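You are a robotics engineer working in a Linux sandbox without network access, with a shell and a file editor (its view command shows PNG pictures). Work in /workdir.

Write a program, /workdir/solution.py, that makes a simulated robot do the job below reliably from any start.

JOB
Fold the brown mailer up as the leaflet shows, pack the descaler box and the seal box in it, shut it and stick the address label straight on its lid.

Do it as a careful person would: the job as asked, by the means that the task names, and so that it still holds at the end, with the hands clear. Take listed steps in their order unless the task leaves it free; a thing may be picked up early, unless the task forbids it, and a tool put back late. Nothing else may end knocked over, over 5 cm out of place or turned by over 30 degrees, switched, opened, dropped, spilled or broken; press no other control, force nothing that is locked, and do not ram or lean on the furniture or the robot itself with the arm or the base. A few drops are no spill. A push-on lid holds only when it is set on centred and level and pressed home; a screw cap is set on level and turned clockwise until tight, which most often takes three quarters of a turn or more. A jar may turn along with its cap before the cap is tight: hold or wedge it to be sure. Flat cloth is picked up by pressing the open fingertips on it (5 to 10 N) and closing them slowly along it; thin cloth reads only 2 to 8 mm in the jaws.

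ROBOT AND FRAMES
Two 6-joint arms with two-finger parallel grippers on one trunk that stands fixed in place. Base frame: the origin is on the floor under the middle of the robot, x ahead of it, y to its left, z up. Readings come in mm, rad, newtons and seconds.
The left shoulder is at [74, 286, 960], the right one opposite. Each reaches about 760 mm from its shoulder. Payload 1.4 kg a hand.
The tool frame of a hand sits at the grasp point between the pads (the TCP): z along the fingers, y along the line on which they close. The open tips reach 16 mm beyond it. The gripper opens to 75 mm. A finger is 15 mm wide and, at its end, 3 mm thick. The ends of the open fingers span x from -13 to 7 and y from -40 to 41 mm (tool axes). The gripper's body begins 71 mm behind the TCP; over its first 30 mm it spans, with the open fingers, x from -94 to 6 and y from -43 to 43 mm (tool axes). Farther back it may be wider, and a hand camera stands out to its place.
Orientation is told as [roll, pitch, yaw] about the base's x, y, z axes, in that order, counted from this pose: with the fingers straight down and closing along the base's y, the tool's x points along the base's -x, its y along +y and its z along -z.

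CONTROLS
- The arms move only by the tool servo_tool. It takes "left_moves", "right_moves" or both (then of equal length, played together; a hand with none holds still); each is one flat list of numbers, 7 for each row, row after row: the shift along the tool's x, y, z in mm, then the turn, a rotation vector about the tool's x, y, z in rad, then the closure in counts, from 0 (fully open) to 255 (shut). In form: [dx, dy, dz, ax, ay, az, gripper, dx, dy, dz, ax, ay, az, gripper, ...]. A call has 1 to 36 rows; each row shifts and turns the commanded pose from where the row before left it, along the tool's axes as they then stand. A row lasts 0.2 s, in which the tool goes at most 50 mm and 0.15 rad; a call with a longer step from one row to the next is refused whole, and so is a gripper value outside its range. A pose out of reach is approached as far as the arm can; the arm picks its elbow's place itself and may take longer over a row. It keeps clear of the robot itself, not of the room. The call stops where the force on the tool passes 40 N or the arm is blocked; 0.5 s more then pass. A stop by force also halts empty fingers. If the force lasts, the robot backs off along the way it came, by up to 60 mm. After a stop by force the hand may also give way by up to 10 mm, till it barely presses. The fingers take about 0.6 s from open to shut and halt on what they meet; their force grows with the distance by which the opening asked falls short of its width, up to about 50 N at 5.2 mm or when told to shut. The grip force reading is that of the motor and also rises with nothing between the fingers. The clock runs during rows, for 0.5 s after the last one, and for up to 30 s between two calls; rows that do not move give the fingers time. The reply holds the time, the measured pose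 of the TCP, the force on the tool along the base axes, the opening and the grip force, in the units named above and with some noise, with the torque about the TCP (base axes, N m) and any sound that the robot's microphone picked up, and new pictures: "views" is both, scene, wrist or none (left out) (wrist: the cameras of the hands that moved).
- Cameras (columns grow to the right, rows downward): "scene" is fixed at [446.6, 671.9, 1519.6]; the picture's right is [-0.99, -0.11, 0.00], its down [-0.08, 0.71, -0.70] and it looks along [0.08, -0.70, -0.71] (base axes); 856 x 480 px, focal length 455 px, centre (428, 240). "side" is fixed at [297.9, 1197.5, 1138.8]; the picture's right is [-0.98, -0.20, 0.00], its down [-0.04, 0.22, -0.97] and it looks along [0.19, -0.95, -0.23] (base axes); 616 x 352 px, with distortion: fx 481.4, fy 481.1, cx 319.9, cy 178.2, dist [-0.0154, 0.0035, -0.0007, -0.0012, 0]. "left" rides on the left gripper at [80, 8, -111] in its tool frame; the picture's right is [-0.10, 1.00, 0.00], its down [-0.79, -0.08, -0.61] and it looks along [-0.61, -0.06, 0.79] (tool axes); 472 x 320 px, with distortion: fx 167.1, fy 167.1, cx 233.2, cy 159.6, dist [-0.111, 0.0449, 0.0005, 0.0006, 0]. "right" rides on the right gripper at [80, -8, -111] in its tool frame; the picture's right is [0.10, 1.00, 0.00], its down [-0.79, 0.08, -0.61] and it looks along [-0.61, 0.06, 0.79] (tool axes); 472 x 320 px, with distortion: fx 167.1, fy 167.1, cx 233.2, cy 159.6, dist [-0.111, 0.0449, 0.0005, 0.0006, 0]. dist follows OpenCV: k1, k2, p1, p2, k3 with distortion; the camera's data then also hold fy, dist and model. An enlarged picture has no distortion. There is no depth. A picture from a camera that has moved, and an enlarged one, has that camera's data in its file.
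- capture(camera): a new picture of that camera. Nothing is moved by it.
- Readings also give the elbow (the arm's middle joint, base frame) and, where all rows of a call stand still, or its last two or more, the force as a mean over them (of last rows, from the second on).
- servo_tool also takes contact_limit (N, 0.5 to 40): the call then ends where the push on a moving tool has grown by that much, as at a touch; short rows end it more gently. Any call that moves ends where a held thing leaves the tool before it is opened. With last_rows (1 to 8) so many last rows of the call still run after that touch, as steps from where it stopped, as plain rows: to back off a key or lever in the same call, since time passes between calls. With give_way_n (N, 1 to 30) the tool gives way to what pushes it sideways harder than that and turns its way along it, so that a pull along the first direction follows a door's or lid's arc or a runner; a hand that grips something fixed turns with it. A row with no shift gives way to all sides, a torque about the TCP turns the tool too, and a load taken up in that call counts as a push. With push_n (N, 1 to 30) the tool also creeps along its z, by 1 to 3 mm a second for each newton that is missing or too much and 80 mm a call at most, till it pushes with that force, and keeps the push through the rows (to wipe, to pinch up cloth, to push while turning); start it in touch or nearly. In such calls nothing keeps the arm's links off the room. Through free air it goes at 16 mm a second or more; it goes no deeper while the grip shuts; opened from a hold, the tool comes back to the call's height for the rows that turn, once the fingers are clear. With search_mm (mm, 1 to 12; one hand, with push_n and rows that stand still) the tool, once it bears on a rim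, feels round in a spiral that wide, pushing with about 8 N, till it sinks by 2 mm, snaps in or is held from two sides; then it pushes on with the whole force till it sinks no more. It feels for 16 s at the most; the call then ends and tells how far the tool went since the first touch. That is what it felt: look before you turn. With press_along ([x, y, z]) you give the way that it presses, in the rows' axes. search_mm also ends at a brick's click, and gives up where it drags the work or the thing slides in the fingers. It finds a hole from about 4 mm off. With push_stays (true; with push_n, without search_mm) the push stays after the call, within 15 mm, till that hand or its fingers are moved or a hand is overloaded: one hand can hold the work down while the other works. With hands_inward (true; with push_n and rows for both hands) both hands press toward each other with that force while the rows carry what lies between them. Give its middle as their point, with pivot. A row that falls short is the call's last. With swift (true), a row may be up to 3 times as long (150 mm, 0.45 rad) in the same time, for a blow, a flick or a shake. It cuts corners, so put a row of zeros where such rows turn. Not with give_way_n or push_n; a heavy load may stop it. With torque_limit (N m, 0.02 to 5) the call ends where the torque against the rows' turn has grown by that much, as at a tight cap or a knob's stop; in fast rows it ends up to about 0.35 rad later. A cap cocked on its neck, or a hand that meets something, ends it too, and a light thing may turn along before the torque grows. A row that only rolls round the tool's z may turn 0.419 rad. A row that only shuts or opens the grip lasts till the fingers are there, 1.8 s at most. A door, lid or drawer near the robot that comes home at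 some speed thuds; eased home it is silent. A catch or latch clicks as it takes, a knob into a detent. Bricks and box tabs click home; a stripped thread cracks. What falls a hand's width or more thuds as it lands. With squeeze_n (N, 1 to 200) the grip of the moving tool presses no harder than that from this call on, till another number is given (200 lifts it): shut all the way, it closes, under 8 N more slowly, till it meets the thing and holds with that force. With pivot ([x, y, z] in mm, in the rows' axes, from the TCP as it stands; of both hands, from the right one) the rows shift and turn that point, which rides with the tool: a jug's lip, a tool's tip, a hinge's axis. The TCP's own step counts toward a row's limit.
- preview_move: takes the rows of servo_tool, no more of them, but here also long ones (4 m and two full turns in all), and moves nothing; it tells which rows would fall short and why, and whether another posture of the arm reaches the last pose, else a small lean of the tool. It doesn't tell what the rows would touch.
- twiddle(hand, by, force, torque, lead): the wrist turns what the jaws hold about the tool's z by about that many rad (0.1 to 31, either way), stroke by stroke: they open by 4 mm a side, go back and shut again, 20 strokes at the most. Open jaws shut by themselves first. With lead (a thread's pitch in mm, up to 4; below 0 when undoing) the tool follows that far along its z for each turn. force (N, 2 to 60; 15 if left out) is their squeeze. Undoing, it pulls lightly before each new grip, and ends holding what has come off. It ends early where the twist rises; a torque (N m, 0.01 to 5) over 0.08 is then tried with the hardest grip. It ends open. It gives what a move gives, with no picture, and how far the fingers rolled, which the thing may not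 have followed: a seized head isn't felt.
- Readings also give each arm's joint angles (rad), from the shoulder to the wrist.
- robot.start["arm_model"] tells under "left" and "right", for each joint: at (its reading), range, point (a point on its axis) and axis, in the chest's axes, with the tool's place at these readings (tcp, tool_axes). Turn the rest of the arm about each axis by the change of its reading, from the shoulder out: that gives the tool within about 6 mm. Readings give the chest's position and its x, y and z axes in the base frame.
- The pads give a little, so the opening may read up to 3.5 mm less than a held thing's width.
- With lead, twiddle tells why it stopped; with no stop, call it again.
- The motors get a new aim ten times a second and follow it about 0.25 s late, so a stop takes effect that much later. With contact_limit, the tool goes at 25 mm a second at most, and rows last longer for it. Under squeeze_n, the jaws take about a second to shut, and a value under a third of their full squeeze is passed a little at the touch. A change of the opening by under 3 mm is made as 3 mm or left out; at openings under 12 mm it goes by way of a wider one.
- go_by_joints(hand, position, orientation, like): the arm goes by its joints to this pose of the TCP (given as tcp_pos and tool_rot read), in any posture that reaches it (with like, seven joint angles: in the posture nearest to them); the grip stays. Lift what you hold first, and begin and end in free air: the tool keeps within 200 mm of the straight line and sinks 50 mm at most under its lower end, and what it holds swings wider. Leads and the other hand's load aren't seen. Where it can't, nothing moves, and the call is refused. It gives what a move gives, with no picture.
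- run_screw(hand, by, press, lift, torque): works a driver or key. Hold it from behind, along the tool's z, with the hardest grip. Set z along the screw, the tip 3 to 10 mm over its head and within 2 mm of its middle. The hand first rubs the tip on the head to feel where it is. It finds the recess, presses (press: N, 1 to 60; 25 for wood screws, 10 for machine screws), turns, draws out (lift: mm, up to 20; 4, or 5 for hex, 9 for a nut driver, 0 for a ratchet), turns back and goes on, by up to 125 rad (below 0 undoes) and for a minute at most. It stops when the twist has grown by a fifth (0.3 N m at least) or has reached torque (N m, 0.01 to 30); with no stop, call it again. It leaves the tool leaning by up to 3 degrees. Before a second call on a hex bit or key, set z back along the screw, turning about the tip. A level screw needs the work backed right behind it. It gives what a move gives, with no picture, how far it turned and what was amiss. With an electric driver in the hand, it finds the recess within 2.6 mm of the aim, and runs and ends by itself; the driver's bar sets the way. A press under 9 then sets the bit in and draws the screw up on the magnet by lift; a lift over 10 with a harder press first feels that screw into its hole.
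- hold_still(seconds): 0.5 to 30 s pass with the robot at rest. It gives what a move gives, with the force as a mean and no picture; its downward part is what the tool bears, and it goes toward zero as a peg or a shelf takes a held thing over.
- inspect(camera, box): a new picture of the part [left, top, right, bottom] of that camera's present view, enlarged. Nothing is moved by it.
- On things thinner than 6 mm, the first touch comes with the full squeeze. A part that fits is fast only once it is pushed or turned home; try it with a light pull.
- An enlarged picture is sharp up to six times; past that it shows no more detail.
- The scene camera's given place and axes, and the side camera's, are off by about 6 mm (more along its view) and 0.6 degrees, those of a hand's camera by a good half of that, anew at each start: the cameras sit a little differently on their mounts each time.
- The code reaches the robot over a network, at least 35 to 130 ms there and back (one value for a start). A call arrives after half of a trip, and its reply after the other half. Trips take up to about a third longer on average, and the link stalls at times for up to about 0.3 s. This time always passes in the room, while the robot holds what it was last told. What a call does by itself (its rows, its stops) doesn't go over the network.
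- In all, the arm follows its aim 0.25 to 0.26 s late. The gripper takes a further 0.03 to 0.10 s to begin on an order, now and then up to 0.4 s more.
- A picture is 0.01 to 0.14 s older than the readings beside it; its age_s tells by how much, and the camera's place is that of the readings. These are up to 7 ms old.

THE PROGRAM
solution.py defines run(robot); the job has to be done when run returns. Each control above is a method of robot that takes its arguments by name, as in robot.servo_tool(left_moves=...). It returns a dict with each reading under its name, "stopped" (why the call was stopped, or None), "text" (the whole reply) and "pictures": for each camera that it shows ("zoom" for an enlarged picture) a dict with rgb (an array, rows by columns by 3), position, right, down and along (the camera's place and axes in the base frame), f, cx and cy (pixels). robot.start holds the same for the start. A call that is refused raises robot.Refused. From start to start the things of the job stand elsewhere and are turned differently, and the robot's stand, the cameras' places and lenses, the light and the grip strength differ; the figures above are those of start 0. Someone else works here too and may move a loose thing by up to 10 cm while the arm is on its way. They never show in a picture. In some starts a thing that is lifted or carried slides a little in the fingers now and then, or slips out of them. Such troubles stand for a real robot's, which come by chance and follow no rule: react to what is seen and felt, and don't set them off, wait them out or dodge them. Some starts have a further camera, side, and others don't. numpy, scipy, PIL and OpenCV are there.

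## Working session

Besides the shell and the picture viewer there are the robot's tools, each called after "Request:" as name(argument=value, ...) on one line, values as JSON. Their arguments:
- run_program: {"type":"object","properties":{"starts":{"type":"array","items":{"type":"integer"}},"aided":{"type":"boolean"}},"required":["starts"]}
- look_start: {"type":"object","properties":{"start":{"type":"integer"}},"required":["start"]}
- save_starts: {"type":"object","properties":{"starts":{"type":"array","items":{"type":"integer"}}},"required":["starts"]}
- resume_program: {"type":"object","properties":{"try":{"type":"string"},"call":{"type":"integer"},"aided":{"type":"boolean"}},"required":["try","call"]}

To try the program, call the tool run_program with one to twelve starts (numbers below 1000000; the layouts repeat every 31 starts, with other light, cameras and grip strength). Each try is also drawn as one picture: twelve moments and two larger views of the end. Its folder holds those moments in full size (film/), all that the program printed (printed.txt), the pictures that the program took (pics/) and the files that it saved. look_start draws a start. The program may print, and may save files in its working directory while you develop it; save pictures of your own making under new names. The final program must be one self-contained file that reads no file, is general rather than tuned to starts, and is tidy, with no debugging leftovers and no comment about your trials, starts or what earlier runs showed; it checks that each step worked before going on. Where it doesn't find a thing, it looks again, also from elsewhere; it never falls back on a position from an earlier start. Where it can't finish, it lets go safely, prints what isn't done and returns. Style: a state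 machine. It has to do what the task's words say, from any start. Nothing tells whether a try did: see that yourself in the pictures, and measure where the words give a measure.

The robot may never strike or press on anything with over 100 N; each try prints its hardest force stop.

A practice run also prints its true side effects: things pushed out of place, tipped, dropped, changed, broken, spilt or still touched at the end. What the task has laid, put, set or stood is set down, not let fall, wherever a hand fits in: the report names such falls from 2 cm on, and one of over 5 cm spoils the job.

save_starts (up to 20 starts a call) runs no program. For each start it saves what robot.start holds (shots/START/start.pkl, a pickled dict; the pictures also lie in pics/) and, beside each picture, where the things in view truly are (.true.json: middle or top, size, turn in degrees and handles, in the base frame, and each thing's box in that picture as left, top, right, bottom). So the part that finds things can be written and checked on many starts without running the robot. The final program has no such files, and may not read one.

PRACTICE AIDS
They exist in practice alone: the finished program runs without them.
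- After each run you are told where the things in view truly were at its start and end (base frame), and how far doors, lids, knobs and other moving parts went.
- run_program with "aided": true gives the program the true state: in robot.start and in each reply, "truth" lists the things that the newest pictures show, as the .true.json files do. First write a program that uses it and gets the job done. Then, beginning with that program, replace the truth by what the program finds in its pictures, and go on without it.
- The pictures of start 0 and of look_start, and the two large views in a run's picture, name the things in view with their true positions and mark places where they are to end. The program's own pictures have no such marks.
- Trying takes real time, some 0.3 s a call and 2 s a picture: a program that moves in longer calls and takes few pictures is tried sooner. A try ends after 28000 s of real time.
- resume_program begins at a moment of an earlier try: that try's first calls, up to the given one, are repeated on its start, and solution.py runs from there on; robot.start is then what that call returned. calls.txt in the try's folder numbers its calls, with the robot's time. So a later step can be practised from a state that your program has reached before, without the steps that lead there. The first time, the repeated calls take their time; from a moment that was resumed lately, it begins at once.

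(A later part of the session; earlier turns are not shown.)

```bash
cd /workdir; ls; wc -l src/*.py; cat solution.py
```

```text
fit.py
layouts.json
mock.py
mont.py
old
pics
plot.py
rect.py
runs
scan.py
shots
solution.py
src
start0
state_a.pkl
state_b.pkl
t_vis.py
truepose.json
  293 src/arms.py
  221 src/cameras.py
   67 src/dev.py
   71 src/geometry.py
  232 src/job.py
   71 src/mailer.py
  190 src/seeing.py
  205 src/skills.py
 1350 total
import sys; sys.path.insert(0,'/workdir/src')
from dev import *
@experiment
def run(d):
    d.restore('048_start0','S');H=d.hands
    d.touching=('front','right inner','right outer','right rim')
    H.move(right=H['right'].goal.shifted(50*Z));d.touching=tuple(PANELS)
    d.carry('left',Frame(390,250,-65));d.bend('left','front',80);H.move(dwell=3,left=H['left'].goal.but(force=(0,0,0),gap=36));d.lift_off('left',90*Z);d.held=None;d.show('let go')
    d.touching=('left back ear',)
    d.look({'back':8,'lid':8,'front':10},8)
    d.hold_back_wall();d.show('held','left');d.look({'back':8,'lid':10,'front':5},8);d.snap('side');d.checkpoint('H')
    d.touching=('right inner','right outer','right rim','left back ear')
    g=d.straddling('right',(185,92),(212,79));H.move(right=[g.shifted(55*Z),g]);H.settle('right',within=2);d.show('start','right')
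    for k in (((150,103),(187,77),(-1,0)),((105,116),(150,71),(-1.5,0)),((63,108),(116,55),(-2,-1.5)),((45,85),(99,40),(-3,-2.5)),((42,66),(99,40),(-2.5,-3)),((48,41),(99,33),(-1.5,-3)),((66,22),(99,22),(-1.5,-2))):
        H.track('right',[d.straddling('right',*k)],pressed=[d.mailer.place.axes[:,0]] if k[1][0]<100 else ())
        d.show('roll %s'%(k[0],),'right')
        if k[0][1]<70: d.snap('side',d.mailer.place(90,0,50),120)
    H.heard='';H.move(dwell=6,options=dict(squeeze_n=40),right=d.straddling('right',(94,20),(95,20)).but(gap=0));d.show('pinched','right','left');print('click' in H.heard);d.snap('side',d.mailer.place(90,0,50),120)
    g=d.straddling('right',(83,20),(107,20));H.move(dwell=3,right=g);H.move(right=g.shifted(70*Z));d.show('out','right');d.snap('side',d.mailer.place(90,0,50),120);d.snap()
    d.checkpoint('R')
```

```bash
cd /workdir; cat src/geometry.py src/arms.py
```

```text
import cv2
import numpy as np
from scipy.ndimage import gaussian_filter1d, map_coordinates
from scipy.optimize import least_squares
from scipy.spatial.transform import Rotation

# ---------------------------------------------------------------- geometry (mm, N; degrees where named so)

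TABLE = 740.0
X, Y, Z = np.eye(3)


def vec(*values):
    return np.array(values, float)


def unit(v):
    return np.asarray(v, float) / np.linalg.norm(v)


def rotation(vector):
    return cv2.Rodrigues(np.array(vector, float))[0]


def rotation_vector(matrix):
    return Rotation.from_matrix(matrix).as_rotvec()


def about(axis, degrees):
    return rotation(unit(axis) * np.radians(degrees))


def polar(degrees):
    return np.cos(np.radians(degrees)), np.sin(np.radians(degrees))


def wrap(degrees, period=360.0):
    return (degrees + period / 2) % period - period / 2


def tool_axes(fingers, flat_side):
    """Axes of a hand whose fingers point one way and whose flat (camera) side faces another."""
    z = unit(fingers)
    x = unit(flat_side - z * (z @ flat_side))
    return np.column_stack([x, np.cross(z, x), z])


class Frame:
    """A place on the table: an origin, turned about the vertical by yaw degrees."""

    def __init__(self, x, y, yaw, z=TABLE):
        self.origin, self.yaw, self.axes = vec(x, y, z), float(yaw), about(Z, yaw)

    def __call__(self, *point):
        return self.origin + np.asarray(point if len(point) == 3 else point[0], float) @ self.axes.T

    def local(self, point):
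        return (point - self.origin) @ self.axes

    def moved(self, dx, dy, turn):
        return Frame(self.origin[0] + dx, self.origin[1] + dy, self.yaw + turn, self.origin[2])

    def raised(self, height, pivot=(0, 0, 0), turn=np.eye(3)):
        """This place lifted off the table, and tilted about one of its points by a turn in its own axes."""
        other = Frame(0, 0, self.yaw)
        other.origin, other.axes = self(pivot - turn @ pivot) + height * Z, self.axes @ turn
        return other


class Trouble(Exception):
    """A step did not go as it should."""
from geometry import *

# ---------------------------------------------------------------- the arms

SHOULDER = {"left": vec(60, 300, 960), "right": vec(60, -300, 960)}
UPPER_ARM, FOREARM, WRIST, HAND, HAND_OFFSET, ELBOW_BEND = 264.0, 252.3, 74.0, 166.5, 43.3, 0.2402
JOINT_LOW = vec(-2.583, -1.536, 0.49, -1.536, 0.035, -2.059)
JOINT_HIGH = vec(2.583, 2.059, 3.054, 1.536, 3.107, 2.059)
SERVO_GIVE = 1e-3 / vec(80, 80, 80, 10, 10, 10)  # rad per N mm, seen in the readings
LINK_GIVE = 1e-3 * np.radians([0.05, 0.03, 0.02, 0.55, 0.8, 0.6])  # rad per N mm, not seen in them
JOINT_PLAY = np.radians([0.12, 0.03, 0, 0, 0.03, 0.05])
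MOST_STRAIN = 96.0  # an aim much farther than this from the tool counts as a blocked arm
BLOCKED = 4.5  # N, more than the joints' friction explains
OPEN = 75.0
TIP = vec(0, 0, 16)


def arm_points(side, q):
    """Tool position and axes, and the shoulder, elbow and two wrist points, at these joint angles."""
    out = vec(np.cos(q[0]), np.sin(q[0]), 0)
    across = vec(-out[1], out[0], 0)

    def link(angle):
        return np.sin(angle) * out + np.cos(angle) * Z

    pitch = q[1] + q[2] + q[3]
    shoulder = SHOULDER[side] + 20 * out
    elbow = shoulder + UPPER_ARM * link(q[1])
    wrist = elbow + FOREARM * link(q[1] + q[2] - ELBOW_BEND)
    knuckle = wrist + WRIST * link(pitch)
    z = link(pitch) * np.sin(q[4]) - across * np.cos(q[4])
    y0 = link(pitch) * np.cos(q[4]) + across * np.sin(q[4])
    x0 = link(pitch + np.pi / 2)
    x, y = x0 * np.cos(q[5]) + y0 * np.sin(q[5]), y0 * np.cos(q[5]) - x0 * np.sin(q[5])
    return knuckle + HAND * z + HAND_OFFSET * x, np.array([x, y, z]).T, (shoulder, elbow, wrist, knuckle)


def arm_joints(side, position, axes, straightest=0.0):
    """Joint angles that put the tool there; for a pose too far away the elbow is as straight as is allowed."""
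    x, z = axes[:, 0], axes[:, 2]
    knuckle = position - HAND * z - HAND_OFFSET * x - SHOULDER[side]
    heading = np.arctan2(knuckle[1], knuckle[0])
    out = vec(np.cos(heading), np.sin(heading), 0)
    across = vec(-out[1], out[0], 0)
    pitch = np.arctan2(z @ out, z[2]) % (2 * np.pi)
    swing = np.arccos(np.clip(-z @ across, -1, 1))
    r, h = knuckle @ out - 20 - WRIST * np.sin(pitch), knuckle[2] - WRIST * np.cos(pitch)
    elbow = np.arccos(np.clip((r * r + h * h - UPPER_ARM**2 - FOREARM**2) / (2 * UPPER_ARM * FOREARM), -1, np.cos(straightest)))
    lift = np.arctan2(r, h) - np.arctan2(FOREARM * np.sin(elbow), UPPER_ARM + FOREARM * np.cos(elbow))
    x0 = np.cos(pitch) * out - np.sin(pitch) * Z
    y0 = (np.sin(pitch) * out + np.cos(pitch) * Z) * np.cos(swing) + across * np.sin(swing)
    return vec(heading, lift, elbow + ELBOW_BEND, pitch - lift - elbow - ELBOW_BEND, swing, np.arctan2(x @ y0, x @ x0))


def joint_room(q):
    return min((q - JOINT_LOW).min(), (JOINT_HIGH - q).min())


def jacobian(side, q, at):
    """Motion (shift over turn) of a point of the tool for each joint."""
    position, axes, (shoulder, elbow, wrist, knuckle) = arm_points(side, q)
    across = vec(-np.sin(q[0]), np.cos(q[0]), 0)
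    spin = np.array([Z, across, across, across, np.cross(knuckle - wrist, across) / WRIST, axes[:, 2]])
    levers = position + axes @ at - np.array([SHOULDER[side], shoulder, elbow, wrist, knuckle, knuckle])
    return np.vstack([np.cross(spin, levers).T, spin.T])


def sag(side, q):
    """How far the hand's weight bends the wrist."""
    return LINK_GIVE * vec(0, 0, 0, 1, 1, 0) * jacobian(side, q, vec(-30, 0, -120))[2] * -8.8


def arm_spheres(side, q, gap):
    """Rows of x, y, z, radius that cover an arm."""
    position, axes, (shoulder, elbow, wrist, knuckle) = arm_points(side, q)
    back = np.cross(knuckle - wrist, vec(-np.sin(q[0]), np.cos(q[0]), 0)) / WRIST
    rods = [(shoulder, elbow, 42, 7), (elbow, wrist, 40, 8), (wrist, knuckle, 34, 3),
            (knuckle + 25 * back, knuckle + 60 * back, 32, 2), (wrist + 25 * back, wrist + 55 * back, 28, 2)]
    hand = [((-43, 0, -180), (-43, 0, -100), 30, 4), ((0, 0, -118), (70, 0, -118), 12, 4), ((87, 0, -118),) * 2 + (22, 1)]
    hand += [((-82, y, -78), (-8, y, -78), 17, 4) for y in (-28, 0, 28)]
    for s in (-1, 1):
        y = s * gap / 2
        hand += [((-88, y + s * 13, -58), (-6, y + s * 13, -58), 15, 5), ((-50, y + s * 9, -40), (-4, y + s * 9, -36), 12, 3),
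                 ((-22, y + s * 6, -16), (-2, y + s * 6, -16), 10, 2), ((-6, y + s * 3, -2), (0, y + s, 10), 8, 2)]
    rods += [(position + axes @ a, position + axes @ b, r, n) for a, b, r, n in hand]
    return np.vstack([np.c_[np.linspace(a, b, n), np.full(n, r)] for a, b, r, n in rods])


def gap_between(a, b):
    return (np.linalg.norm(a[:, None, :3] - b[None, :, :3], axis=2) - a[:, None, 3] - b[None, :, 3]).min()


def gap_to_trunk(spheres):
    s = spheres[5:]
    return (np.hypot(np.maximum(s[:, 0] - 178, 0), np.maximum(abs(s[:, 2] - 850) - 50, 0)) - s[:, 3]).min()


class Goal:
    """Where a point of the tool is to be, how the tool is turned, its opening, and the force it exerts there."""

    def __init__(self, point, axes, gap=0.0, at=TIP, force=(0, 0, 0)):
        self.point, self.axes, self.gap = np.array(point, float), axes, float(gap)
        self.at, self.force = np.array(at, float), np.array(force, float)

    @property
    def position(self):
        return self.point - self.axes @ self.at

    def but(self, **changes):
        return Goal(**{**vars(self), **changes})

    def shifted(self, shift, **changes):
        return self.but(point=self.point + shift, **changes)

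    def held_at(self, at):
        return self.but(point=self.position + self.axes @ at, at=at)

    def turned(self, centre, turn, **changes):
        return self.but(point=centre + turn @ (self.point - centre), axes=turn @ self.axes).but(**changes)

    def carried(self, start, end, **changes):
        """This goal, moved along with a thing from one frame to another."""
        return self.but(point=end(start.local(self.point)), axes=end.axes @ start.axes.T @ self.axes, **changes)

    def toward(self, other, t):
        start = self.held_at(other.at)
        return other.but(point=start.point + t * (other.point - start.point), force=start.force + t * (other.force - start.force),
                         axes=start.axes @ rotation(t * rotation_vector(start.axes.T @ other.axes)))


class Arm:
    """One arm: its readings, its present aim, and how its true pose differs from the read one."""

    def __init__(self, side, reply):
        self.side = side
        self.errors = np.zeros(17)  # joint zeros, shift and tilt of the shoulder, shift and turn of the camera
        self.read(reply)
        self.resync()

    def read(self, reply):
        axes = Rotation.from_euler("xyz", reply[self.side + "_tool_rot"]).as_matrix() * [-1, 1, -1]
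        self.joints = arm_joints(self.side, vec(*reply[self.side + "_tcp_pos"]), axes)
        self.gap = reply[self.side + "_finger_gap"]

    def resync(self):
        self.aim, self.trim = self.joints.copy(), np.zeros(6)
        self.goal = Goal(*self.pose(), gap=getattr(self, "goal", self).gap, at=np.zeros(3))

    def bent(self, joints):
        strain = self.aim - joints
        return joints + sag(self.side, joints) - strain * LINK_GIVE / SERVO_GIVE - JOINT_PLAY * np.tanh(strain / 0.003)

    def pose_at(self, bent, errors):
        position, axes, _ = arm_points(self.side, bent + errors[:6])
        tilt, base = rotation([*errors[9:11], 0]), SHOULDER[self.side]
        return base + errors[6:9] + tilt @ (position - base), tilt @ axes

    def pose(self):
        return self.pose_at(self.bent(self.joints), self.errors)

    def point(self, at=TIP):
        position, axes = self.pose()
        return position + axes @ at

    def joints_for(self, goal):
        tilt, base = rotation([*self.errors[9:11], 0]), SHOULDER[self.side]
        q = arm_joints(self.side, base + (goal.position - base - self.errors[6:9]) @ tilt, tilt.T @ goal.axes, 0.29) - self.errors[:6]
        return q - sag(self.side, q)

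    def aim_for(self, goal):
        q = self.joints_for(goal)
        lever = jacobian(self.side, q, goal.at)[:3]
        torques = goal.force @ lever
        strain = np.linalg.norm(lever @ (SERVO_GIVE * torques))
        aim = q + (SERVO_GIVE + LINK_GIVE) * torques * MOST_STRAIN / max(strain, MOST_STRAIN) + self.trim
        return np.clip(aim, JOINT_LOW + 0.01, JOINT_HIGH - 0.01)

    def goal_at(self, joints, **rest):
        return Goal(*self.pose_at(joints + sag(self.side, joints), self.errors), at=np.zeros(3), **rest)

    def reaches(self, goal):
        """Whether the arm comes at least near to a goal."""
        joints = self.joints_for(goal)
        return joint_room(joints) > -0.15 and np.linalg.norm(self.goal_at(joints).position - goal.position) < 20

    def push(self):
        """The force that the tool exerts, reckoned from how far the joints stay behind their aim."""
        weight = 1 / vec(1, 1.5, 1.5, 0.25, 0.15, 0.15)
        lever = jacobian(self.side, self.joints, self.goal.at)[:3].T
        return np.linalg.lstsq(lever * weight[:, None], (self.aim - self.joints) / SERVO_GIVE * weight, rcond=None)[0]

    def miss(self, pressed=()):
        """Shift and turn from the true pose to the goal, without the shift along the directions pressed."""
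        position, axes = self.pose()
        shift = self.goal.point - position - axes @ self.goal.at
        for direction in pressed:
            shift -= unit(direction) * (shift @ unit(direction))
        return np.r_[shift, rotation_vector(self.goal.axes @ axes.T)]

    def correct(self, pressed=(), gain=1.0):
        change = np.linalg.solve(jacobian(self.side, self.joints, self.goal.at), self.miss(pressed))
        limit = vec(0.04, 0.04, 0.05, 0.15, 0.15, 0.1)
        self.trim = np.clip(self.trim + gain * change, -limit, limit)


class Hands:
    """Moves both arms, in true coordinates."""

    def __init__(self, robot):
        self.robot, self.heard = robot, ""
        self.arms = {side: Arm(side, robot.start) for side in SHOULDER}

    def __getitem__(self, side):
        return self.arms[side]

    def take(self, reply):
        for arm in self.arms.values():
            arm.read(reply)
        self.heard += reply["text"]
        return reply

    def move(self, speed=150.0, turn=35.0, dwell=0, options=None, **paths):
        """Each hand named goes straight from goal to goal; speed in mm and turn in degrees a second."""
        paths = {side: path if isinstance(path, list) else [path] for side, path in paths.items()}
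        steps = {side: [] for side in paths}
        last = {side: self[side].goal for side in paths}
        for k in range(max(map(len, paths.values()))):
            goals = {side: path[min(k, len(path) - 1)] for side, path in paths.items()}
            seconds = 0.01
            for side, goal in goals.items():
                a, b = (arm_points(side, self[side].aim_for(g)) for g in (last[side], goal))
                seconds = max(seconds, np.linalg.norm(a[0] - b[0]) / speed,
                              np.degrees(np.linalg.norm(rotation_vector(a[1].T @ b[1]))) / turn)
            count = int(np.ceil(seconds / 0.2))
            for side, goal in goals.items():
                steps[side] += [last[side].toward(goal, (i + 1) / count) for i in range(count)]
            last = goals
        self.play({side: goals + goals[-1:] * dwell for side, goals in steps.items()}, options or {})

    def play(self, steps, options):
        rows = []
        aims = {side: self[side].aim for side in steps}
        for goals in (dict(zip(steps, row)) for row in zip(*steps.values())):
            targets = {side: self[side].aim_for(goal) for side, goal in goals.items()}
            legs = {}
            for side in steps:
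                if not self[side].reaches(goals[side]):
                    raise Trouble(f"the {side} hand cannot reach {goals[side].point.round()}")
                (p0, r0, _), (p1, r1, _) = arm_points(side, aims[side]), arm_points(side, targets[side])
                legs[side] = (p1 - p0) @ r0, rotation_vector(r0.T @ r1)
            count = int(max(max(np.linalg.norm(shift) / 49, np.linalg.norm(turn) / 0.148) for shift, turn in legs.values())) + 1
            for i in range(count):
                rows.append({side: ([*(shift @ rotation(turn * i / count) / count), *(turn / count),
                                     round(255 * (1 - np.clip(goals[side].gap / OPEN, 0, 1)))],
                                    aims[side] + (targets[side] - aims[side]) * (i + 1) / count, goals[side])
                             for side, (shift, turn) in legs.items()})
                rows[-1]["whole"] = i == count - 1
            aims = targets
        while rows:
            size = max(i for i, row in enumerate(rows[:36]) if row["whole"]) + 1
            batch, rows = rows[:size], rows[size:]
            moves = {side + "_moves": [float(v) for row in batch for v in row[side][0]] for side in steps}
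            reply = self.take(self.robot.servo_tool(views="none", **moves, **options))
            for side in steps:
                _, self[side].aim, self[side].goal = batch[-1][side]
            short = [key for key in reply if "out of reach" in key]
            if reply["stopped"] or short:
                for side in steps:
                    self[side].resync()
                raise Trouble(f"a move was cut short: {reply['stopped'] or reply[short[0]]}")

    def settle(self, side, pressed=(), within=0.7, tries=4):
        """Corrects the aim until the hand is at its goal, other than along the directions it presses."""
        arm = self[side]
        for _ in range(tries):
            miss, trim = arm.miss(pressed), arm.trim
            if np.linalg.norm(miss[:3]) < within and np.linalg.norm(miss[3:]) < 0.02:
                break
            arm.correct(pressed)
            self.move(dwell=1, **{side: arm.goal})
            if (arm.push() - arm.goal.force) @ unit(miss[:3]) > BLOCKED:
                arm.trim = trim
                self.move(**{side: arm.goal})
                break

    def track(self, side, goals, pressed=(), speed=60.0):
        """Follows the goals one by one, correcting the aim on the way."""
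        for goal in goals:
            self.move(speed=speed, **{side: goal})
            self[side].correct(pressed(goal) if callable(pressed) else pressed, gain=0.6)

    def wait(self, seconds=0.5):
        self.take(self.robot.hold_still(seconds=seconds))
```

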